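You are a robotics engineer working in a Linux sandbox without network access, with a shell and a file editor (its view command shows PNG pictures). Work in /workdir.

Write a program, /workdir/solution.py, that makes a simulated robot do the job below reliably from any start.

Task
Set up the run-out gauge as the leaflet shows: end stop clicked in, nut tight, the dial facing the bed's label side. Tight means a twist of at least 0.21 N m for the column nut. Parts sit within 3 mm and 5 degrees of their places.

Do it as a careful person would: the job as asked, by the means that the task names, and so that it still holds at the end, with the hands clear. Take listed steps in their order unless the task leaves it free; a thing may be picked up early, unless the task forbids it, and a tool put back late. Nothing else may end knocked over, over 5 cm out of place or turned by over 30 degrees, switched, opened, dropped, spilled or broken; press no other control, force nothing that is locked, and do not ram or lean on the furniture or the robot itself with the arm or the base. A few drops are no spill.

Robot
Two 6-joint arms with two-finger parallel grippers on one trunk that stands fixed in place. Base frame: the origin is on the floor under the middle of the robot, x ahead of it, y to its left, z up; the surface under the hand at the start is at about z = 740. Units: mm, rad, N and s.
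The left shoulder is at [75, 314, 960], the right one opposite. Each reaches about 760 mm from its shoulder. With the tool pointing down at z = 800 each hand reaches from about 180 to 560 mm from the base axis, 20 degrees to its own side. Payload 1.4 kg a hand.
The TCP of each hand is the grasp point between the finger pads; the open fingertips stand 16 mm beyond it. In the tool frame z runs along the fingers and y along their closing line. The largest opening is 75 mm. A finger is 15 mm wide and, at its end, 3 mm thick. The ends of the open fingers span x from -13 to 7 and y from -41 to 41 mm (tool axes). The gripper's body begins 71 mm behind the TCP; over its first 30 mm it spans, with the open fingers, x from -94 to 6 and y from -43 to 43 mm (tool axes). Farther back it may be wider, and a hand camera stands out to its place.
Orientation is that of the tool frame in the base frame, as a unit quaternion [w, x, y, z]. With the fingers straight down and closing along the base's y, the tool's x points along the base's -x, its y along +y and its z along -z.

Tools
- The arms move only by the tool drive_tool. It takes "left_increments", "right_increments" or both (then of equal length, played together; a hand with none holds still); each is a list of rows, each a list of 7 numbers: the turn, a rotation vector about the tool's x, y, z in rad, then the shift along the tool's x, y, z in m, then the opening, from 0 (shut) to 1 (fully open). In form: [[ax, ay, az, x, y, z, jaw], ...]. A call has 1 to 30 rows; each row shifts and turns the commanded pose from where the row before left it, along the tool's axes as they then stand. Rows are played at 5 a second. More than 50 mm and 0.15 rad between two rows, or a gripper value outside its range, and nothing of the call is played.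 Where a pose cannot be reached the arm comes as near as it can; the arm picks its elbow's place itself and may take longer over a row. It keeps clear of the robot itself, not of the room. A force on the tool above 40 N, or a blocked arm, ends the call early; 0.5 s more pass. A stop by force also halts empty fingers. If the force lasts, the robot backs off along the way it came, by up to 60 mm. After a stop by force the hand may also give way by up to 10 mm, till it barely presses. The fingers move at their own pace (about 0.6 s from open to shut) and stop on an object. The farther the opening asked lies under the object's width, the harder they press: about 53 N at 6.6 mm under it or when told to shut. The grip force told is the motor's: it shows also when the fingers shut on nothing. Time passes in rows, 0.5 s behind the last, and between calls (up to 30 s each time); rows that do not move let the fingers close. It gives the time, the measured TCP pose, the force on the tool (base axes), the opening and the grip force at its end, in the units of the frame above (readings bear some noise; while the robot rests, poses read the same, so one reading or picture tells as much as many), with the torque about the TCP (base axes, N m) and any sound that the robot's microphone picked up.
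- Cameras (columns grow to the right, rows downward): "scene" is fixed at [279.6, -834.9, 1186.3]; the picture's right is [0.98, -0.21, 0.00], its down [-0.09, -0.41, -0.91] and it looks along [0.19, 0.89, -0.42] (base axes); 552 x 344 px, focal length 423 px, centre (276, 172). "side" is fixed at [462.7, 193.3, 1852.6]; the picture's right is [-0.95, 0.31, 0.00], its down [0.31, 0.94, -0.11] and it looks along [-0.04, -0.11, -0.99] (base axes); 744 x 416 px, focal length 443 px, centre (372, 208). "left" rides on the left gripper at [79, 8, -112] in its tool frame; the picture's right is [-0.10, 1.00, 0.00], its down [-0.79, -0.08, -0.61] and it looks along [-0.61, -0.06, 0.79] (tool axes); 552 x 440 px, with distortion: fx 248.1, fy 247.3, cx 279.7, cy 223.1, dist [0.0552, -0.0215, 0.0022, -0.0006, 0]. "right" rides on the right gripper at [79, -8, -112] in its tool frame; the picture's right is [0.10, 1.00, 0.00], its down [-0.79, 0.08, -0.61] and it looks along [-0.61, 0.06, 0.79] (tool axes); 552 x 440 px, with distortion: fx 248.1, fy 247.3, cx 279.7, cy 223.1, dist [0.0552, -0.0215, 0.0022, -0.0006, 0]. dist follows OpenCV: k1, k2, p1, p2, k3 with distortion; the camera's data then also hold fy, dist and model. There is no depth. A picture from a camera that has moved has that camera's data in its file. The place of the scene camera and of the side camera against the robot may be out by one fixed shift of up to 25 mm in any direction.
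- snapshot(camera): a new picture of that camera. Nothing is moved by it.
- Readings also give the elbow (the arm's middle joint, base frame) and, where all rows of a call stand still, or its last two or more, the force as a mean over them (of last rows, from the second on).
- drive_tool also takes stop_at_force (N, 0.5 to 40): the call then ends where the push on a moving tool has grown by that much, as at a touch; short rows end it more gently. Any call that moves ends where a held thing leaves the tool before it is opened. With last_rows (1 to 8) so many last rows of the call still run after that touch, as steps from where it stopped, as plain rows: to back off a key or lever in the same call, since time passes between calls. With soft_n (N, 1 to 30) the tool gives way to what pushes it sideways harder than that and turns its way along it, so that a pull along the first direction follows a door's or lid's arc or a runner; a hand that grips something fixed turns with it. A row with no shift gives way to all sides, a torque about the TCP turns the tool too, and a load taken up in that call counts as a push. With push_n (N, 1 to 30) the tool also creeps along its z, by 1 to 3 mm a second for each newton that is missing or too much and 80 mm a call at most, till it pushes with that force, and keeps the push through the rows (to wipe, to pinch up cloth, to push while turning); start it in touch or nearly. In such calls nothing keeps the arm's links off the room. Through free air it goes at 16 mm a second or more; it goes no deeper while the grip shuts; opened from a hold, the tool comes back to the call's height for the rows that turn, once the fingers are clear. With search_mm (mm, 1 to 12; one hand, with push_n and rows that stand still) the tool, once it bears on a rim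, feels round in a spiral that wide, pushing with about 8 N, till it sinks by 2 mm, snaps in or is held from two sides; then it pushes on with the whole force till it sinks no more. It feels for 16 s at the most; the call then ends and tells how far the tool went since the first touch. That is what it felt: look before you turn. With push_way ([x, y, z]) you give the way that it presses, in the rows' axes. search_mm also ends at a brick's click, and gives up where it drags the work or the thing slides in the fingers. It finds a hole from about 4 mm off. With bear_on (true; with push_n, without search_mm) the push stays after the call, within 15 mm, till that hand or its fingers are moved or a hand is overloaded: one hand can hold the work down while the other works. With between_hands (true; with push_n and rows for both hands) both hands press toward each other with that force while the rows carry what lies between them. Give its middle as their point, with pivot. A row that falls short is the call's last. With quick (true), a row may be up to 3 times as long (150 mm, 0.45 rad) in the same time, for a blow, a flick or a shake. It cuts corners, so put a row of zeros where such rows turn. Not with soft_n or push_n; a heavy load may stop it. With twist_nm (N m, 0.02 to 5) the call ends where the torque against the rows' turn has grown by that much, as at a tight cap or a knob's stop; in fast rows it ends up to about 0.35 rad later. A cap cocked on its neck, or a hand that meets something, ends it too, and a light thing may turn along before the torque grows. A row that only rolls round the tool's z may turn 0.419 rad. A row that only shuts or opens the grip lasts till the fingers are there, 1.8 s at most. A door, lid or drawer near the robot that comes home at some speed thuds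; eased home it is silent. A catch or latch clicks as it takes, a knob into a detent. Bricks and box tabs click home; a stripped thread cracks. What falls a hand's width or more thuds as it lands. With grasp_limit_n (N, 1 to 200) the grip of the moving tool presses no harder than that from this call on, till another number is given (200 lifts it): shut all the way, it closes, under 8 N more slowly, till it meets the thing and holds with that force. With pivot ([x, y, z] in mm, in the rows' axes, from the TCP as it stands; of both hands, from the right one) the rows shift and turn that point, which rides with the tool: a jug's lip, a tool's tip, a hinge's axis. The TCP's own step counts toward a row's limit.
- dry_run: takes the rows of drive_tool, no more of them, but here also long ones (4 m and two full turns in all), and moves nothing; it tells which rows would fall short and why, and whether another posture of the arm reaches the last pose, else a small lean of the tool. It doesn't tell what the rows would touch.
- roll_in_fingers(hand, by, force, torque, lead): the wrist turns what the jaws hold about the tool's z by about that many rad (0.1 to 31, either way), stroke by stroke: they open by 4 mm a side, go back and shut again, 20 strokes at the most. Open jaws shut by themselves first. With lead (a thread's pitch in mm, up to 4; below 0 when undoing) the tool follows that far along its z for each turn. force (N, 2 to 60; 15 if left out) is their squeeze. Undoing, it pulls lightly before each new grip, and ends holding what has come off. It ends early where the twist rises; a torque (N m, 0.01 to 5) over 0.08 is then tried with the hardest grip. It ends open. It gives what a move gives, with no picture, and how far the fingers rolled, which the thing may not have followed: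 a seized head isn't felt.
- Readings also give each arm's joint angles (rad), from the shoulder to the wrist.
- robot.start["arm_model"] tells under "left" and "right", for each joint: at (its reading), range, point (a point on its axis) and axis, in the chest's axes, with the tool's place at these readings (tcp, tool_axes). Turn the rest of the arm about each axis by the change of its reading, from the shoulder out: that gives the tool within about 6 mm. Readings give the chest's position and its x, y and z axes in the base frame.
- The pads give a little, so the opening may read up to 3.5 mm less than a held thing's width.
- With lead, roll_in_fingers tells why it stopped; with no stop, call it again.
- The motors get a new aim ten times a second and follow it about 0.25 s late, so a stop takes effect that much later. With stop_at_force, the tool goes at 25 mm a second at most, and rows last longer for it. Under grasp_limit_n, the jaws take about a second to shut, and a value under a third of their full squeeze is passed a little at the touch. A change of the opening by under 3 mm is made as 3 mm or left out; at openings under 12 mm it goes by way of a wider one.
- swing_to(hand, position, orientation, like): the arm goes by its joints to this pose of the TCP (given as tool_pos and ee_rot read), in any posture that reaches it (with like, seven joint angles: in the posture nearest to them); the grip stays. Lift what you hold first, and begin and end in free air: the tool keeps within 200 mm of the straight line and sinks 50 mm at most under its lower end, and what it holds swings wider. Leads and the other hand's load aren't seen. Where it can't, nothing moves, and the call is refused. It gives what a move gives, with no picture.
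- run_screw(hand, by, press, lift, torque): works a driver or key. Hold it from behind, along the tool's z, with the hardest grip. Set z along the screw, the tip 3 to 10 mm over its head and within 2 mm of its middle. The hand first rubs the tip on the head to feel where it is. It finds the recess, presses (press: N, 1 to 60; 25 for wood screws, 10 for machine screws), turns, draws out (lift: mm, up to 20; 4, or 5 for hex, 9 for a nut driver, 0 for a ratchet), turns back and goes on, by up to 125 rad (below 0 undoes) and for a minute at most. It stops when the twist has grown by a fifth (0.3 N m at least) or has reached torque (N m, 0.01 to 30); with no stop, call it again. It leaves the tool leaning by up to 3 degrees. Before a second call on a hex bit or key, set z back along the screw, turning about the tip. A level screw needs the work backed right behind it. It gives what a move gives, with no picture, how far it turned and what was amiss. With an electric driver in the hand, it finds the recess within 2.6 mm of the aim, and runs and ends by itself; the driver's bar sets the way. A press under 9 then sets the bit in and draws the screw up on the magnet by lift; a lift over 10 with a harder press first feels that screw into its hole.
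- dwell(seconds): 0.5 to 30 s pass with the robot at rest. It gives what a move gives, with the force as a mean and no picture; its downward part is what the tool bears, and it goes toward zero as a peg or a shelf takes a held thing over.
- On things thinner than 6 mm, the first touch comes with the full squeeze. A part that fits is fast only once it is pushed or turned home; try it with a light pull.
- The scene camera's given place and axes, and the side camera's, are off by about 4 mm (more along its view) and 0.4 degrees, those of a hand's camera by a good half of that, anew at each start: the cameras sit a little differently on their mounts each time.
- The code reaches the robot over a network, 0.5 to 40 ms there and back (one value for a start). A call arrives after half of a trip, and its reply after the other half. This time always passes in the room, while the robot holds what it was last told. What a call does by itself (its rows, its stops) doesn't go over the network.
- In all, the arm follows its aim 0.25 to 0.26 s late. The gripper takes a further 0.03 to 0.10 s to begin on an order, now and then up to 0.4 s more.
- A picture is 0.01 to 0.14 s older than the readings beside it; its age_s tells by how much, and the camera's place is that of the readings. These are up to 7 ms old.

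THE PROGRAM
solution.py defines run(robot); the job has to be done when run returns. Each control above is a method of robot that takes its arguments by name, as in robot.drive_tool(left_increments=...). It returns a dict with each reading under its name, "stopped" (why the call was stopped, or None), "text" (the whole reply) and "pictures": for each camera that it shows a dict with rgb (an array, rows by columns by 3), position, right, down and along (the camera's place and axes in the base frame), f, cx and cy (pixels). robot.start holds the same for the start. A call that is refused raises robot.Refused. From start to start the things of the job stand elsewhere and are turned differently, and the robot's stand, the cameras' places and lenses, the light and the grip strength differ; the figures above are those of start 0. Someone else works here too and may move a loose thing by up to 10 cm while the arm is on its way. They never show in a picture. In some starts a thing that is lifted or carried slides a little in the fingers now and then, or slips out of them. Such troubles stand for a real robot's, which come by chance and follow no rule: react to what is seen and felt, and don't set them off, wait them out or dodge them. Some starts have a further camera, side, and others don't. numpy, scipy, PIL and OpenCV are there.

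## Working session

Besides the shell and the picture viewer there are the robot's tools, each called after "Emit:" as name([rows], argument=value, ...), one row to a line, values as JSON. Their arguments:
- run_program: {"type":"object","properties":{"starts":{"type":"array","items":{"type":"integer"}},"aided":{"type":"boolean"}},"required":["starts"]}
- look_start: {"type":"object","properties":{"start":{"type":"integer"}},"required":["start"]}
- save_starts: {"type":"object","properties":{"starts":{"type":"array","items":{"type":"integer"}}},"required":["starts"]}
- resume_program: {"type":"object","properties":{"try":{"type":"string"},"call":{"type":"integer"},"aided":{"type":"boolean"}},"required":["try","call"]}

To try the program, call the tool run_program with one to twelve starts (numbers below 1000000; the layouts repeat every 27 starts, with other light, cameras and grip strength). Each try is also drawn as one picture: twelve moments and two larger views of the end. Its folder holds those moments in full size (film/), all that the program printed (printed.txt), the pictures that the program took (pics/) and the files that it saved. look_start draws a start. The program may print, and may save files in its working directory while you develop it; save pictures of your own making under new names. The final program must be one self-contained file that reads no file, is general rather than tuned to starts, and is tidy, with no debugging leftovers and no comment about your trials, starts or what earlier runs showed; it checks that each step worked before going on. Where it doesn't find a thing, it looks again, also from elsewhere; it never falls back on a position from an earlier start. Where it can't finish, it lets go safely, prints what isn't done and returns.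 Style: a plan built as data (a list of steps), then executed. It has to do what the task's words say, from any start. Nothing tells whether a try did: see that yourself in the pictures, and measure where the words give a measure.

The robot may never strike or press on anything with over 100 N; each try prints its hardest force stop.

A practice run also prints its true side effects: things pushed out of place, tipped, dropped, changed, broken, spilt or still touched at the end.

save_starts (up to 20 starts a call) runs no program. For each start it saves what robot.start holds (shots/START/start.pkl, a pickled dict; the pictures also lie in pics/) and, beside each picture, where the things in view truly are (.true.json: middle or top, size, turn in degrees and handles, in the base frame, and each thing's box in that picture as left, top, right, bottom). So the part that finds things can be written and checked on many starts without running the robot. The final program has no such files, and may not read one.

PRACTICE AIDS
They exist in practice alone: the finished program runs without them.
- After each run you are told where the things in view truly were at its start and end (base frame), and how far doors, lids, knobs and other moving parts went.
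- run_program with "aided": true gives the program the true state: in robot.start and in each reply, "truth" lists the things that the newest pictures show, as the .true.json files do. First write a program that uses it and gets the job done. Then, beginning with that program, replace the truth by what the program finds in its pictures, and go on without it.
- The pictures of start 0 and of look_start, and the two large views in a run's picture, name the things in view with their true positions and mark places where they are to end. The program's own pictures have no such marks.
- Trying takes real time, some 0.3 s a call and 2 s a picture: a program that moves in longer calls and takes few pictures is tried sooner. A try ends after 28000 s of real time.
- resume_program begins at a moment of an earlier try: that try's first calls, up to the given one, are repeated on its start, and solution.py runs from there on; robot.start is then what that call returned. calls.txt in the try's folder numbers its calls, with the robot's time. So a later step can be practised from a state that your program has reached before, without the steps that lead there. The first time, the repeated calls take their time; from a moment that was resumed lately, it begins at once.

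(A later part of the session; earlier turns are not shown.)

```bash
cd /workdir && cat src/a_geom.py src/b_shape.py
```

```text
"""Sets up the run-out gauge: stands, rollers, end stop, column, bar, dial arm, nut and dial.

Every part has a solid model.  The hand cameras fit these models to the edges in their pictures, and
one Kalman filter holds the parts' poses together with the errors of both arms.  A planner picks the
hand and the grip for each part, with a set-down or a hand-over where one grip will not do.
Lengths are in mm, angles in rad, poses are 4 x 4 matrices.
"""
from contextlib import suppress
from dataclasses import dataclass, field
from functools import lru_cache
from itertools import islice, product

import cv2
import numpy as np
from scipy.spatial import ConvexHull
from scipy.spatial.transform import Rotation

DEG = np.pi / 180
X, Y, Z = np.eye(3)
HERE = np.eye(4)
TABLE = 740.


class Trouble(Exception):
    """A step did not go as it should."""


# ---------------------------------------------------------------------------------------------- poses

def unit(v):
    return v / np.linalg.norm(v, axis=-1, keepdims=True)


def skew(v):
    return np.array([[0, -v[2], v[1]], [v[2], 0, -v[0]], [-v[1], v[0], 0.]])


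def pose(R=np.eye(3), p=(0, 0, 0)):
    R, p = np.asarray(R, float), np.asarray(p, float)
    M = np.zeros(np.broadcast_shapes(R.shape[:-2], p.shape[:-1]) + (4, 4))
    M[..., :3, :3], M[..., :3, 3], M[..., 3, 3] = R, p, 1
    return M


def shift(x=0, y=0, z=0):
    return pose(p=np.stack(np.broadcast_arrays(x, y, z), -1))


def turn(axis, angle):
    K, a = skew(axis), np.asarray(angle, float)[..., None, None]
    return pose(np.eye(3) + np.sin(a) * K + (1 - np.cos(a)) * (K @ K))


def spins(axis, count):
    return turn(axis, np.arange(count) * 2 * np.pi / count)


def combine(*sets):
    """All products of one pose from each set."""
    M = HERE[None]
    for N in sets:
        M = (M[:, None] @ np.reshape(N, (-1, 4, 4))).reshape(-1, 4, 4)
    return M


def apply(M, points):
    return points @ np.swapaxes(M[..., :3, :3], -1, -2) + M[..., None, :3, 3]


def inverse(M):
    R = np.swapaxes(M[..., :3, :3], -1, -2)
    return pose(R, -(R @ M[..., :3, 3:])[..., 0])


def from_vector(x):
    """The pose with shift x[:3] and rotation vector x[3:]."""
    return pose(cv2.Rodrigues(np.array(x[3:], float))[0], x[:3])


def to_vector(M):
    return np.r_[M[:3, 3], Rotation.from_matrix(M[:3, :3]).as_rotvec()]


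def adjoint(M):
    R = M[:3, :3]
    return np.block([[R, skew(M[:3, 3]) @ R], [np.zeros((3, 3)), R]])


def apart(A, B):
    """Distance and angle between two poses."""
    x = to_vector(inverse(A) @ B)
    return np.linalg.norm(x[:3]), np.linalg.norm(x[3:])


def between(A, B, count):
    """Poses on the straight way from A (left out) to B."""
    x = to_vector(inverse(A) @ B)
    return np.array([A @ from_vector(x * k / count) for k in range(1, count + 1)])


def spread(*sd):
    """Covariance of a pose from deviations in mm (three) and degrees (three)."""
    return np.diag((np.array(sd) * [1, 1, 1, DEG, DEG, DEG]) ** 2)


# ----------------------------------------------------------------------------------------- kinematics

DOWN = turn(Y, np.pi)
WRIST = np.array([-44, 0, -166.3, 1])
UPPER_ARM, FOREARM, FOREARM_BEND = 264, np.hypot(245, 60), np.arctan2(60, 245)
JOINT_LOW = np.array([-2.58, -1.53, 0.52, -1.53, 0.04, -2.05])
JOINT_HIGH = np.array([3.01, 2.05, 2.86, 1.53, 3.10, 2.05])


def link_frames(side, q):
    """Frames of the six links and of the tool, from the arm's foot; side is 1 (right) or -1 (left)."""
    q = np.moveaxis(q, -1, 0)
    steps = [turn(Z, side * q[0]), shift(20) @ turn(Y, q[1]), shift(z=UPPER_ARM) @ turn(Y, q[2] - np.pi / 2),
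             shift(245, 0, 60) @ turn(Y, q[3] - np.pi / 2), shift(z=-74) @ turn(X, side * (np.pi / 2 - q[4])),
             turn(Z, -side * q[5]), shift(WRIST[0], 0, WRIST[2]) @ DOWN]
    frames = steps[:1]
    for step in steps[1:]:
        frames.append(frames[-1] @ step)
    return frames


def solve_joints(side, tool):
    """Joint angles for tool poses given from the arm's foot; out of reach the arm is stretched."""
    w = tool @ WRIST
    heading = np.arctan2(w[..., 1], w[..., 0])
    E = turn(Z, -heading) @ tool @ DOWN
    pitch = np.arctan2(E[..., 0, 2], E[..., 2, 2])
    r, z = np.hypot(w[..., 0], w[..., 1]) - 20 + 74 * np.sin(pitch), w[..., 2] + 74 * np.cos(pitch)
    bend = np.arccos(np.clip((r * r + z * z - UPPER_ARM ** 2 - FOREARM ** 2) / (2 * UPPER_ARM * FOREARM), -1, 1))
    shoulder = np.arctan2(r, z) - np.arctan2(FOREARM * np.sin(bend), UPPER_ARM + FOREARM * np.cos(bend))
    elbow = bend + FOREARM_BEND
    return np.stack([side * heading, shoulder, elbow, pitch - shoulder - elbow + np.pi,
                     np.pi / 2 + side * np.arcsin(np.clip(E[..., 1, 2], -1, 1)),
                     -side * np.arctan2(E[..., 1, 0], E[..., 1, 1])], -1)


def joint_axes(side, frames):
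    """The joints' axes as twists, one a column."""
    axes = [side * frames[0][:3, 2], *(F[:3, 1] for F in frames[1:4]), -side * frames[4][:3, 0],
            -side * frames[5][:3, 2]]
    return np.vstack([np.cross([F[:3, 3] for F in frames[:6]], axes).T, np.transpose(axes)])


LINK_MASSES = ((1, 1.3, (0, 0, 132)), (2, 1., (125, 0, 55)), (3, .45, (0, 0, -55)), (4, .4, (0, 0, -35)),
               (6, .7, (-40, 0, -90)))


def gravity_torques(side, q):
    frames = link_frames(side, q)
    axes, torques = joint_axes(side, frames), np.zeros(6)
    for link, mass, centre in LINK_MASSES:
        weight, at = -Z * mass * 9.81, (frames[link] @ [*centre, 1])[:3]
        torques[:link + 1] += (np.r_[weight, np.cross(at, weight)] @ axes)[:link + 1] / 1000
    return torques


# --------------------------------------------------------------------------------------------- shapes

def outline(width, length, radius, step):
    """Points and outward normals round a rectangle with round corners."""
    points, normals = [], []
    for quarter in range(4):
        a, b = ((width, length), (length, width))[quarter % 2]
        R = turn(Z, quarter * np.pi / 2)[:3, :3]
        count = int((b - 2 * radius) / step + .4)
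        for t in (np.arange(count) + .5) / max(count, 1) - .5:
            points.append(R @ [a / 2, t * (b - 2 * radius), 0])
            normals.append(R[:, 0])
        count = int(2 * radius / step + .6)
        for t in (np.arange(count) + .5) / max(count, 1) * np.pi / 2:
            normals.append(R @ [np.cos(t), np.sin(t), 0])
            points.append(normals[-1] * radius + R @ [a / 2 - radius, b / 2 - radius, 0])
    return np.array(points), np.array(normals)


class Shape:
    """A union of convex solids, with sample points on the edges that a camera can see."""

    def __init__(self, step=1.5):
        self.step, self.solids, self.corners = step, [], []
        self.edges = np.zeros((0, 10))   # point, normals of its two faces, 1 for a drawn line
        self.rounds = np.zeros((0, 13))  # point on an axis, the axis, radius, the quarter that is round

    def _edge(self, M, points, first, second, drawn=False):
        normals = [np.broadcast_to(n, points.shape) @ M[:3, :3].T for n in (first, second)]
        self.edges = np.r_[self.edges, np.c_[apply(M, points), *normals, np.full(len(points), drawn)]]

    def hull(self, points):
        planes = ConvexHull(points).equations
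        self.solids.append(planes[np.unique(planes.round(3), axis=0, return_index=True)[1]])
        self.corners.append(np.array(points, float))
        return self

    def block(self, width, length, z0, z1, radius=0, x=0, y=0, frame=HERE, foot=True):
        M = frame @ shift(x, y)
        points, normals = outline(width, length, radius, self.step)
        self._edge(M, points + z1 * Z, normals, Z)
        if foot:
            self._edge(M, points + z0 * Z, normals, -Z)
        count, ring = max(1, int((z1 - z0) / self.step + .4)), []
        heights = (z0 + (np.arange(count) + .5) / count * (z1 - z0))[:, None] * Z
        for i, j in product((1, -1), repeat=2):
            corner = np.array([i * (width / 2 - radius), j * (length / 2 - radius), 0])
            if radius:
                row = np.r_[M[:3, 2], radius, i * M[:3, 0], j * M[:3, 1]]
                self.rounds = np.r_[self.rounds, np.c_[apply(M, corner + heights), np.tile(row, (count, 1))]]
            else:
                self._edge(M, corner + heights, i * X, j * Y)
            ring += [corner + radius * np.array([i * np.cos(a), j * np.sin(a), 0])
                     for a in np.linspace(0, np.pi / 2, 3 + int(radius / 5))]
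        return self.hull(apply(M, np.r_[ring + z0 * Z, ring + z1 * Z]))

    def rod(self, diameter, z0, z1, **where):
        return self.block(diameter, diameter, z0, z1, diameter / 2, **where)

    def mark(self, width, length, z, radius=0, x=0, y=0, frame=HERE):
        """The rim of a hole or a label on a face that looks along z."""
        points, normals = outline(width, length, radius, self.step * .75)
        self._edge(frame @ shift(x, y), points + z * Z, -normals, Z, True)
        return self

    def wire(self, points, facing):
        """An outline seen from the given side."""
        for a, b in zip(np.array(points), np.array(points[1:])):
            count = int(np.linalg.norm(b - a) / self.step) + 1
            along = a + (b - a) * (np.arange(count)[:, None] + .5) / count
            side = unit(np.cross(b - a, facing))
            self._edge(HERE, along, side, np.cross(side, unit(b - a)), True)
        return self

    def done(self):
        """Packs the solids and drops the edges that lie inside a face or inside the body."""
        most = max(map(len, self.solids))
        self.planes = np.array([np.resize(solid, (most, 4)) for solid in self.solids], 'f4')
        corners = np.vstack(self.corners)
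        self.low, self.high = corners.min(0), corners.max(0)
        self.centre, self.radius = (self.low + self.high) / 2, np.linalg.norm(self.high - self.low) / 2
        points, first, second = self.edges[:, :3], self.edges[:, 3:6], self.edges[:, 6:9]
        a, b, both = (self.gap(points + .7 * (i * first + j * second)) < 0 for i, j in ((1, -1), (-1, 1), (1, 1)))
        self.edges = self.edges[(self.edges[:, 9] > 0) | ((a != b) == both)]
        return self

    def _heights(self, points):
        """Heights of the points over all planes: solids by planes by points."""
        return self.planes[..., :3] @ points.T.astype('f4') + self.planes[..., 3:]

    def gap(self, points):
        """A lower bound on the points' distance from the shape; negative inside."""
        return self._heights(points).max(1).min(0)

    def hides(self, eye, points, grow):
        """Whether the shape, grown a little, stands between the eye and the points."""
        a, b = self._heights(eye[None]) - grow, self._heights(points) - grow
        t = a / np.where(np.abs(a - b) < 1e-6, 1e-6, a - b)
        enter, leave = np.where(a >= b, t, 0).max(1), np.where(a < b, t, 1).min(1)
        return (np.maximum(enter, 0) < np.minimum(leave, 1)).any(0)

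    def contour(self, eye):
        """Points and tangents of the edges and outlines that face the eye."""
        e, r = self.edges, self.rounds
        sight = unit(eye - e[:, :3])
        first, second = (e[:, 3:6] * sight).sum(1), (e[:, 6:9] * sight).sum(1)
        faces = np.where(e[:, 9] > 0, second > .12, np.maximum(first, second) > .03)
        points, tangents = [e[faces, :3]], [np.cross(e[faces, 3:6], e[faces, 6:9])]
        axis, radius = r[:, 3:6], r[:, 6:7]
        sight = eye - r[:, :3]
        sight -= (sight * axis).sum(1, keepdims=True) * axis
        far = np.maximum(np.linalg.norm(sight, axis=1, keepdims=True), radius * 1.01)
        for sign in (1, -1):
            n = (radius * sight + sign * np.sqrt(far ** 2 - radius ** 2) * np.cross(axis, sight)) / far ** 2
            on = ((n * r[:, 7:10]).sum(1) >= 0) & ((n * r[:, 10:13]).sum(1) > 0)
            points.append((r[:, :3] + radius * n)[on])
            tangents.append(axis[on])
        return np.vstack(points), np.vstack(tangents)

    @lru_cache(None)
    def skin(self, step):
        """Points spread over the surface, the corners among them."""
        points = list(self.corners)
        for corners in self.corners:
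            for triangle in corners[ConvexHull(corners).simplices]:
                n = int(2 * np.ptp(triangle, axis=0).max() / step) + 1
                i, j = np.nonzero(np.add.outer(np.arange(n + 1), np.arange(n + 1)) <= n)
                points.append(np.c_[i, j, n - i - j] @ triangle / n)
        points = np.vstack(points)
        points = points[self.gap(points) > -.1]
        return points[np.unique(np.round(points / step), axis=0, return_index=True)[1]]


# ---------------------------------------------------------------------------------------- the gripper

PAD = np.array([-.5, 0, 9])   # the point of the finger pads that is set on a part
TIP = np.array([1.5, 0, 16])  # the middle of the shut fingers' end
FULL_OPENING = 75.
FINGER_SLICES = ((16, -4, 0, 2.8), (6, -14.8, .3, 4.5), (-10, -27.6, .8, 7.4), (-26, -41, 1.3, 15),
                 (-34, -62, 1.5, 26), (-38, -94, 1.6, 34), (-54, -94, 2, 34))   # z, far x, inner y, outer y


def finger_shape(side):
    shape = Shape(1.5)
    slices = [[(x, side * y, z) for x in (far, 7) for y in (inner, outer)] for z, far, inner, outer in FINGER_SLICES]
    for upper, lower in zip(slices, slices[1:]):
        shape.hull(upper + lower)
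    outer = ((3.1, 14), (5.6, 0), (6.85, -8), (9.5, -16), (19.6, -40))
    inner = ((-5.9, 14), (-14.75, 6), (-21.6, -2), (-40, -26))
    shape.wire([(7, side * y, z) for y, z in outer], X)
    shape.wire([(x, side * (16 - z) * .03, z) for x, z in inner], -side * Y)
    return shape.wire([(5, 0, 16), (-2, 0, 16)], -side * Y).done()


def box(*sides):
    return list(product(*sides))


FINGERS = {side: finger_shape(side) for side in (1, -1)}
PALM = Shape(9).hull(box((-95, 7), (-50, 50), (-78, -52))).rod(58, -200, -78, x=-44).done()
CAMERA = Shape().block(25, 42, -21, 0, frame=shift(79, 0, -112) @ turn(Y, -37.5 * DEG)).hull(
    box((-16, 80), (-12, 12), (-126, -110))).done()
LINKS = {1: Shape().hull(box((-38, 38), (-42, 42), (-35, 300))).done(),
         2: Shape().hull(box((-35, 35), (-38, 38), (-35, 35)) + box((30, 280), (-36, 36), (28, 95))).done(),
         3: Shape().hull(box((-45, 62), (-36, 36), (-105, 0))).done()}
TRUNK = Shape().hull(box((-250, 125), (-420, 420), (0, 945))).done()


def opening_for(width):
    return min(width + 16, FULL_OPENING)


@lru_cache(None)
def hand_balls(opening):
    """The hand as balls (x, y, z, radius) in the tool frame; they grow away from the fingertips."""
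    parts = [PALM.skin(20), CAMERA.skin(12)]
    for side, finger in FINGERS.items():
        fine, coarse = finger.skin(5), finger.skin(13)
        parts.append(np.r_[fine[fine[:, 2] > -2], coarse[coarse[:, 2] <= -2]] + side * opening / 2 * Y)
    points = np.vstack(parts)
    return np.c_[points, np.clip(-.1 * points[:, 2], 0, 4)]


# ------------------------------------------------------------------------------------------ the parts

FLIP = spins(Y, 2)
ALONG_X = turn(Y, np.pi / 2)
BED_TOP, SOCKET_TOP, STOP_X, BAR_Y = 18, 46, -128.5, -22


def notched_walls(shape, length, notches, floor):
    """Two walls with notches for the rollers' axles."""
    ends = [-length / 2] + [y + side * 4.4 for y in notches for side in (-1, 1)] + [length / 2]
    for x in (-10.4, 10.4):
        shape.block(6.1, length, 9, floor, x=x)
        for a, b in zip(ends[::2], ends[1::2]):
            shape.block(6.1, b - a, floor - 1, 41, x=x, y=(a + b) / 2)
    return shape


def bed_shape():
    shape = Shape(2.5).block(290, 124, 1, BED_TOP - .4, 5.3)
    shape.step = 1.5
    shape.block(34, 34, BED_TOP - 1, SOCKET_TOP - .6, 3.3, y=36, foot=False).mark(14.1, 14.1, SOCKET_TOP - .6, y=36)
    for x, y in product((-75, 75), (-19, 19)):
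        shape.rod(7.9, BED_TOP - 1, 27.5, x=x, y=BAR_Y + y, foot=False)
    shape.mark(10.1, 10.1, BED_TOP - .4, 5.05, x=STOP_X, y=BAR_Y)
    return shape.mark(56.5, 13.3, BED_TOP - .4, y=-51.7)


def stand_shape():
    shape = notched_walls(Shape().block(26.9, 57.2, .5, 15.3), 57.2, (-16.5, 16.5), 31)
    return shape.mark(8, 8, 15.3, 4, y=-19).mark(8, 8, 15.3, 4, y=19)


def rest_shape():
    shape = Shape(2).block(156.5, 44, 1, 5.5, 2.8)
    for x in (-68, 68):
        shape.block(12, 42, 4, 20, x=x).block(12, 16.4, 19, 26, x=x, y=-12.8).block(12, 16.4, 19, 26, x=x, y=12.8)
    return shape


def dial_shape():
    case = shift(z=34) @ turn(X, np.pi / 2)
    shape = Shape().rod(55.6, -8.5, 8.5, frame=case).mark(51, 51, 8.5, 25.5, frame=case)
    return shape.rod(15, 0, 8).rod(8, -21.5, 1).rod(4.2, -38, -20)


@dataclass
class Grip:
    """A way to take a part: where the pads go, the axis they close along, and how poor a hold it is."""
    centres: list
    axis: np.ndarray
    width: float
    cost: float = 0


@dataclass(eq=False)
class Kind:
    """A kind of thing: its model, its colours, and the ways it can be gripped and can lie."""
    name: str
    shape: Shape
    colours: tuple
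    grips: tuple = ()
    symmetry: np.ndarray = field(default_factory=lambda: HERE[None])
    stands: tuple = (HERE,)   # orientations in which it may be set down on the table
    falls: tuple = ()         # further orientations in which it may come to lie
    marks: tuple = ()         # colours, each with points where it shows
    twins: tuple = (HERE,)    # turns after which it looks nearly the same
    telltale: tuple = ()      # two corners of the box in which those looks differ

    def __post_init__(self):
        self.shape.done()
        self.round = len(self.symmetry) > 4
        self.stands, self.falls = ([self.resting(M) for M in poses] for poses in (self.stands, self.falls))
        tools, self.widths, self.costs = np.zeros((0, 4, 4)), np.zeros(0), np.zeros(0)
        for grip in self.grips:
            across = unit(np.cross(grip.axis, Z if abs(grip.axis[2]) < .9 else Y))
            frame = pose(np.c_[across, grip.axis, np.cross(across, grip.axis)])
            for tool in combine(pose(p=grip.centres), frame, spins(Z, 2), spins(Y, 48), pose(p=-PAD)):
                if not (np.abs(self.symmetry[:, None] @ tool - tools).max((2, 3)) < .01).any():
                    tools = np.r_[tools, [tool]]
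                    self.widths, self.costs = np.r_[self.widths, grip.width], np.r_[self.costs, grip.cost]
        usable = np.array(list(map(self.admits, tools, self.widths)), bool)
        self.tools, self.widths, self.costs = tools[usable], self.widths[usable], self.costs[usable]

    def admits(self, tool, width):
        """Whether a hand at this pose clears the part when open, and meets it only with the pads when shut."""
        return all(self.shape.gap(apply(tool, hand_balls(opening)[:, :3])).min() > least
                   for opening, least in ((opening_for(width), 2.5), (width, -.8)))

    def distance(self, A, B):
        """How far the corners of the part's box lie apart at two poses, symmetry allowed for."""
        corners = np.array(box(*zip(self.shape.low, self.shape.high)))
        return np.linalg.norm(apply(A @ self.symmetry, corners) - apply(B, corners), axis=-1).max(-1).min()

    def resting(self, M):
        """The orientation M, lowered on to the table."""
        low = apply(M, np.vstack(self.shape.corners))[:, 2].min()
        return shift(z=TABLE - (0 if 0 <= low <= 1 else low)) @ M


def heights(*zs):
    return [(0, 0, z) for z in zs]


BED = Kind('bed', bed_shape(), ('teal',), marks=(('white', box(range(-26, 27, 4), (-56, -47.5), [18.5])),))
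RACK = Kind('roller rack', notched_walls(Shape(2).block(60, 184, 1, 11.7, 4.7), 176, (-69, -23, 23, 69), 31),
            ('cream',), symmetry=spins(Z, 2))
REST = Kind('bar rest', rest_shape(), ('cream',), symmetry=spins(Z, 2))
HOLDER = Kind('holder', Shape(2.5).block(168, 56, 1, 41.6, 4.6).mark(7.3, 7.3, 41.6, 3.65, x=54.4), ('cream',),
              marks=(('brass', box([-62], [0], range(50, 96, 5))),))
STAND = Kind('roller stand', stand_shape(), ('blue',),
             (Grip(heights(21), X, 27), Grip(heights(12), Y, 58, 1.5)), spins(Z, 2),
             falls=(ALONG_X, turn(X, np.pi / 2), turn(X, np.pi)))
ROLLER = Kind('roller', Shape().rod(32, -7, 7).rod(7.8, -20, 20), ('steel',),
              (Grip(heights(0), Z, 40), Grip([(13, 0, 0)], Z, 14, 1), Grip(heights(0), X, 32, 1)),
              combine(FLIP, spins(Z, 36)), (), (ALONG_X, turn(Y, 47 * DEG)))
STOP = Kind('end stop', Shape().rod(14.7, 0, 57.7).rod(9.6, -12, 1), ('brass',),
            (Grip(heights(30, 48), X, 15), Grip(heights(14), X, 15, .3)), spins(Z, 24), (), (ALONG_X,))
COLUMN = Kind('column', Shape().block(18.8, 18.8, 0, 48.3).block(13.4, 13.4, -27, 1).block(11.9, 11.9, 47, 60)
              .rod(6.5, 59, 79), ('dark',), (Grip(heights(14, 34), X, 19),), spins(Z, 4), (), (ALONG_X,))
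BAR = Kind('test bar', Shape(2.5).rod(9, -120, 120), ('steel',),
           (Grip(heights(0), X, 9), Grip(heights(32), X, 9, .5)), combine(FLIP, spins(Z, 24)), (), (ALONG_X,))
DIAL_ARM = Kind('dial arm', Shape().block(26, 86, .7, 13.7, 5.5).mark(12.1, 12.1, 13.7, y=29)
                .mark(8, 8, 13.7, 4, y=-29), ('orange',),
                (Grip([(0, 0, 12)], X, 26), Grip([(0, y, 12) for y in (-32, -16, 16, 32)], X, 26, .7)),
                twins=spins(Z, 2), telltale=((-8, -37, 0), (8, 37, 15)))
NUT = Kind('column nut', Shape().rod(27.8, 3.8, 13.8).rod(18, .7, 5).mark(8.2, 8.2, 13.8, 4.1), ('brass',),
           (Grip(heights(12), X, 28),), spins(Z, 24))
DIAL = Kind('dial', dial_shape(), ('white', 'dark'),
            (Grip([(0, -3, 34), (0, 3, 34)], X, 55),
             *(Grip([(0, -3, 34), (0, 3, 34)], turn(Y, a * DEG)[:3, 0], 55, .4) for a in (-60, -40, -20, 20, 40, 60)),
             Grip([(0, 0, 34), (-12, 0, 42), (12, 0, 42)], Y, 18, .4)),
            stands=(turn(X, np.pi / 2), turn(X, -np.pi / 2)),
            twins=combine(shift(z=34), spins(Y, 36), shift(z=-34)), telltale=((-8, -8, -40), (8, 8, 6)),
            marks=(('white', box((-9, 0, 9), [-9.5], (25, 34, 43))), ('dark', box((-9, 0, 9), [9.5], (25, 34, 43)))))
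```

```bash
cd /workdir && cat src/c_vision.py
```

```text
# --------------------------------------------------------------------------------------------- vision

COLOURS = {   # bounds on brightness, red over green and blue over green, as logarithms against the table
    'teal': ((-1.3, -.05), (-.7, -.1), (-.2, .12)),
    'blue': ((-2., .4), (-2., -.15), (.22, 2.)),
    'orange': ((-1.5, .5), (.5, 2.), (-3., -.3)),
    'brass': ((-1., .7), (.08, .5), (-3., -.42)),
    'cream': ((-.3, 1.), (-.02, .2), (-.4, -.075)),
    'white': ((.22, 2.), (-.1, .2), (-.25, .1)),
    'dark': ((-4., -.5), (-.12, .3), (-.3, .25)),
    'steel': ((-.6, 1.), (.035, .25), (-.25, .05)),
}


class View:
    """A picture and its lens."""

    def __init__(self, picture):
        self.image = picture['rgb'].astype('f4')
        self.f = np.array([picture['f'], picture.get('fy', picture['f'])])
        self.centre = np.array([picture['cx'], picture['cy']])
        self.lens = np.array(picture.get('dist', np.zeros(5)), float)
        self.size = np.array(self.image.shape[1::-1])
        self._fields = None

    def project(self, points):
        p = np.clip(points[..., :2] / np.maximum(points[..., 2:], 5), -1.6, 1.6)
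        x, y, k = p[..., 0], p[..., 1], self.lens
        r = x * x + y * y
        scale = 1 + r * (k[0] + r * k[1])
        return np.stack([x * scale + 2 * k[2] * x * y + k[3] * (r + 2 * x * x),
                         y * scale + k[2] * (r + 2 * y * y) + 2 * k[3] * x * y], -1) * self.f + self.centre

    def shows(self, points):
        pixels = self.project(points)
        return (points[..., 2] > 20) & ((pixels > 3) & (pixels < self.size - 4)).all(-1)

    def motion(self, M, points):
        """How the pixels of a body's points move with its pose M: points by 2 by 6."""
        Q = apply(M, points)
        J = np.stack([self.project(Q + .05 * d) - self.project(Q - .05 * d) for d in M[:3, :3].T], -1) * 10
        return np.concatenate([J, np.cross(points[:, None], J)], -1)

    def normals(self, M, points, tangents):
        """Pixels of edge points, the edges' normals there, and their pixels per mm."""
        pixels = self.project(apply(M, points))
        along = self.project(apply(M, points + .1 * tangents)) - pixels
        length = np.maximum(np.linalg.norm(along, axis=1), 1e-9)
        return pixels, along[:, ::-1] * [1, -1] / length[:, None], length * 10

    @staticmethod
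    def read(image, pixels, method=cv2.INTER_LINEAR):
        return cv2.remap(image, pixels.astype('f4'), None, method, borderMode=cv2.BORDER_REPLICATE)

    def nearest_edges(self, pixels, normals, reach, sigma):
        """Offsets along the normals to the likeliest colour steps, and how clear each step is."""
        t, along = np.arange(-reach - 2, reach + 2.1, .5), normals[:, ::-1] * [-1, 1]
        line = pixels[:, None] + normals[:, None] * t[:, None]
        profile = sum(self.read(self.image, line + k * along[:, None], cv2.INTER_CUBIC) for k in (-1.5, -.5, .5, 1.5))
        step = (profile[:, 3:-1] - profile[:, 1:-3]) / 8 + (profile[:, 4:] - profile[:, :-4]) / 16
        grey = step.mean(-1)
        step = np.sqrt(grey ** 2 + 1.5 * ((step - grey[..., None]) ** 2).sum(-1))
        a, b, c = step[:, :-2], step[:, 1:-1], step[:, 2:]
        offsets = t[3:-3] + np.clip(.25 * (a - c) / np.minimum(a - 2 * b + c, -1e-6), -.5, .5)
        b = np.where((b >= a) & (b > c) & (b > 2), b, 0)
        best = np.arange(len(b)), (b / (b + 12) * np.exp(-.5 * (offsets / max(1.5 * sigma, 1)) ** 2)).argmax(1)
        return offsets[best], b[best] ** 2 / (b[best] ** 2 + 4 ** 2)

    def edge_field(self, blur):
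        """Thin edges as vectors of twice their angle, blurred."""
        if self._fields is None:
            image = cv2.GaussianBlur(self.image, (0, 0), .7)
            grey = image.mean(-1, keepdims=True)
            image = np.dstack([grey, 1.2 * (image - grey)])
            gx, gy = cv2.Sobel(image, -1, 1, 0) / 8, cv2.Sobel(image, -1, 0, 1) / 8
            field = np.dstack([(gx * gx - gy * gy).sum(-1), 2 * (gx * gy).sum(-1)])
            power = np.linalg.norm(field, axis=-1) + 1e-6
            ridge = np.maximum(np.sqrt(power) - cv2.GaussianBlur(np.sqrt(power), (0, 0), 2), 0) ** 2
            field *= (ridge / (ridge + 4) / power)[..., None]
            self._fields = {s: cv2.GaussianBlur(field, (0, 0), s) * float(np.hypot(1, s)) for s in (.7, 1.5, 3)}
        return self._fields[blur]

    def coloured(self, names, table):
        """1 where the picture has one of the named colours, given the table's colour."""
        r, g, b = np.moveaxis(np.log((cv2.GaussianBlur(self.image, (0, 0), .8) + 4) / (table + 4)), -1, 0)
        tones = np.dstack([g, r - g, b - g])
        bounds = [np.transpose(COLOURS[name]) for name in names]
        return np.any([((tones > low) & (tones < high)).all(-1) for low, high in bounds], 0).astype('f4')

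    def erase(self, mask, shape, M):
        """Clears a shape's silhouette in a mask."""
        for corners in shape.corners:
            Q = apply(M, corners)
            if Q[:, 2].min() > 20:
                cv2.fillConvexPoly(mask, cv2.convexHull(self.project(Q).round().astype('i4')), 0)


def unhidden(points, blockers):
    """Which points (camera frame) no blocker hides; a blocker is a shape, its pose and a margin."""
    free, rays = np.ones(len(points), bool), unit(points)
    for shape, M, grow in blockers:
        centre = M[:3, :3] @ shape.centre + M[:3, 3]
        ahead = rays @ centre
        near = np.flatnonzero(free & (centre @ centre - np.maximum(ahead, 0) ** 2 < (shape.radius + 5) ** 2))
        if len(near):
            back = inverse(M)
            free[near] = ~shape.hides(back[:3, 3], apply(back, points[near]), grow)
    return free


def visible_edges(view, shape, M, blockers, rng):
    """Edge points and tangents that the view should show, their weights, and their share of all."""
    eye = inverse(M)[:3, 3]
    points, tangents = shape.contour(eye)
    scale = view.normals(M, points, tangents)[2]
    weights = np.minimum(scale * shape.step / 1.5, 1) * (scale * np.linalg.norm(eye - points, axis=1) > .25 * view.f[0])
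    keep = np.flatnonzero(rng.random(len(points)) < weights * min(1, 700 / (weights.sum() + 1)))
    keep = keep[~shape.hides(eye, points[keep], -.35)]
    Q = apply(M, points[keep])
    shown = view.shows(Q) & unhidden(Q, blockers)
    return points[keep[shown]], tangents[keep[shown]], shown.sum() / max(len(keep), 1)


def search(view, M, points, tangents, cov, rng):
    """The change of pose, drawn from cov, that best lays the edge points on the picture's edges."""
    some = rng.permutation(len(points))[:200]
    pixels, n, _ = view.normals(M, points[some], tangents[some])
    wanted = np.c_[n[:, 0] ** 2 - n[:, 1] ** 2, 2 * n[:, 0] * n[:, 1]].astype('f4').ravel() / len(n)
    values, vectors = np.linalg.eigh(cov)
    modes = vectors * np.sqrt(np.maximum(values, 0))
    moves = (view.motion(M, points[some]) @ modes).reshape(-1, 6)
    _, sizes, order = np.linalg.svd(moves, full_matrices=False)
    sizes = sizes / np.sqrt(len(n)) + 1e-9
    moves, modes = (moves @ order.T).astype('f4'), modes @ order.T
    z = rng.standard_normal((int(np.clip(40 * np.prod(np.maximum(sizes, 1)), 200, 3000)), 6)) * 1.2 * (sizes > .4)
    z[0] = 0
    for blur, jitter, keep in ((3, 0, 30), (3, 2, 25), (1.5, 1.5, 20), (1.5, 1, 15), (.7, .7, 10), (.7, .4, 1)):
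        if jitter:
            z = np.r_[z, np.repeat(z, 12, 0) + rng.standard_normal((12 * len(z), 6)) * np.minimum(jitter / sizes, .5)]
        found = view.read(view.edge_field(blur), (z.astype('f4') @ moves.T).reshape(len(z), -1, 2) + pixels.astype('f4'))
        z = z[np.argsort(.004 * (z * z).sum(1) - found.reshape(len(z), -1) @ wanted)[:keep]]
    return modes @ z[0]


@dataclass
class Fit:
    """A pose in the camera's frame, with the curvature and the slope of the evidence for it."""
    pose: np.ndarray
    weight: np.ndarray
    pull: np.ndarray
    found: float   # share of the expected edges that were found, in the worst direction
    shown: float   # share of the edges that nothing hides
    surprise: float   # how many deviations it lies from the prior pose
    points: np.ndarray
    trust: np.ndarray

    def evidence(self, low, high):
        """How much the edges within a box speak for this pose."""
        return (self.trust - .15)[((self.points > low) & (self.points < high)).all(1)].sum()


def fit(view, shape, prior, cov, blockers, rng):
    """Fits a shape near a prior pose to the view; None if too little of it is in sight."""
    M = prior
    points, tangents, shown = visible_edges(view, shape, M, blockers, rng)
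    if len(points) >= 20:
        J = view.motion(M, points)
        if np.einsum('nij,jk,nik->n', J, cov, J).mean() > .8:
            M = M @ from_vector(search(view, M, points, tangents, cov, rng))
            points, tangents, shown = visible_edges(view, shape, M, blockers, rng)
    if len(points) < 20:
        return None
    for reach, sigma in ((3, 1.3), (2.5, 1.), (2, .8), (2, .7), (2, .7)):
        pixels, normals, _ = view.normals(M, points, tangents)
        offsets, clear = view.nearest_edges(pixels, normals, reach, sigma)
        trust = clear / (1 + (offsets / sigma) ** 2) ** 2
        J = np.einsum('ni,nij->nj', normals, view.motion(M, points))
        w = trust / (.3 ** 2 * (1 + trust.sum() / 40))
        weight, pull, gone = J.T @ (J * w[:, None]), J.T @ (w * offsets), to_vector(inverse(prior) @ M)
        step = np.linalg.solve(np.eye(6) + cov @ weight, cov @ (pull + weight @ gone)) - gone
        M, pull = M @ from_vector(step), pull - weight @ step
    floor, trust = 4 * np.eye(2), clear / (1 + offsets ** 4)
    found = np.linalg.solve(normals.T @ normals + floor, normals.T @ (normals * trust[:, None]) + floor * trust.mean())
    surprise = np.sqrt(gone @ np.linalg.solve(cov + spread(.3, .3, .3, .5, .5, .5), gone))
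    return Fit(M, weight, pull, np.linalg.eigvals(found).real.min(), shown, surprise, points, trust)
```

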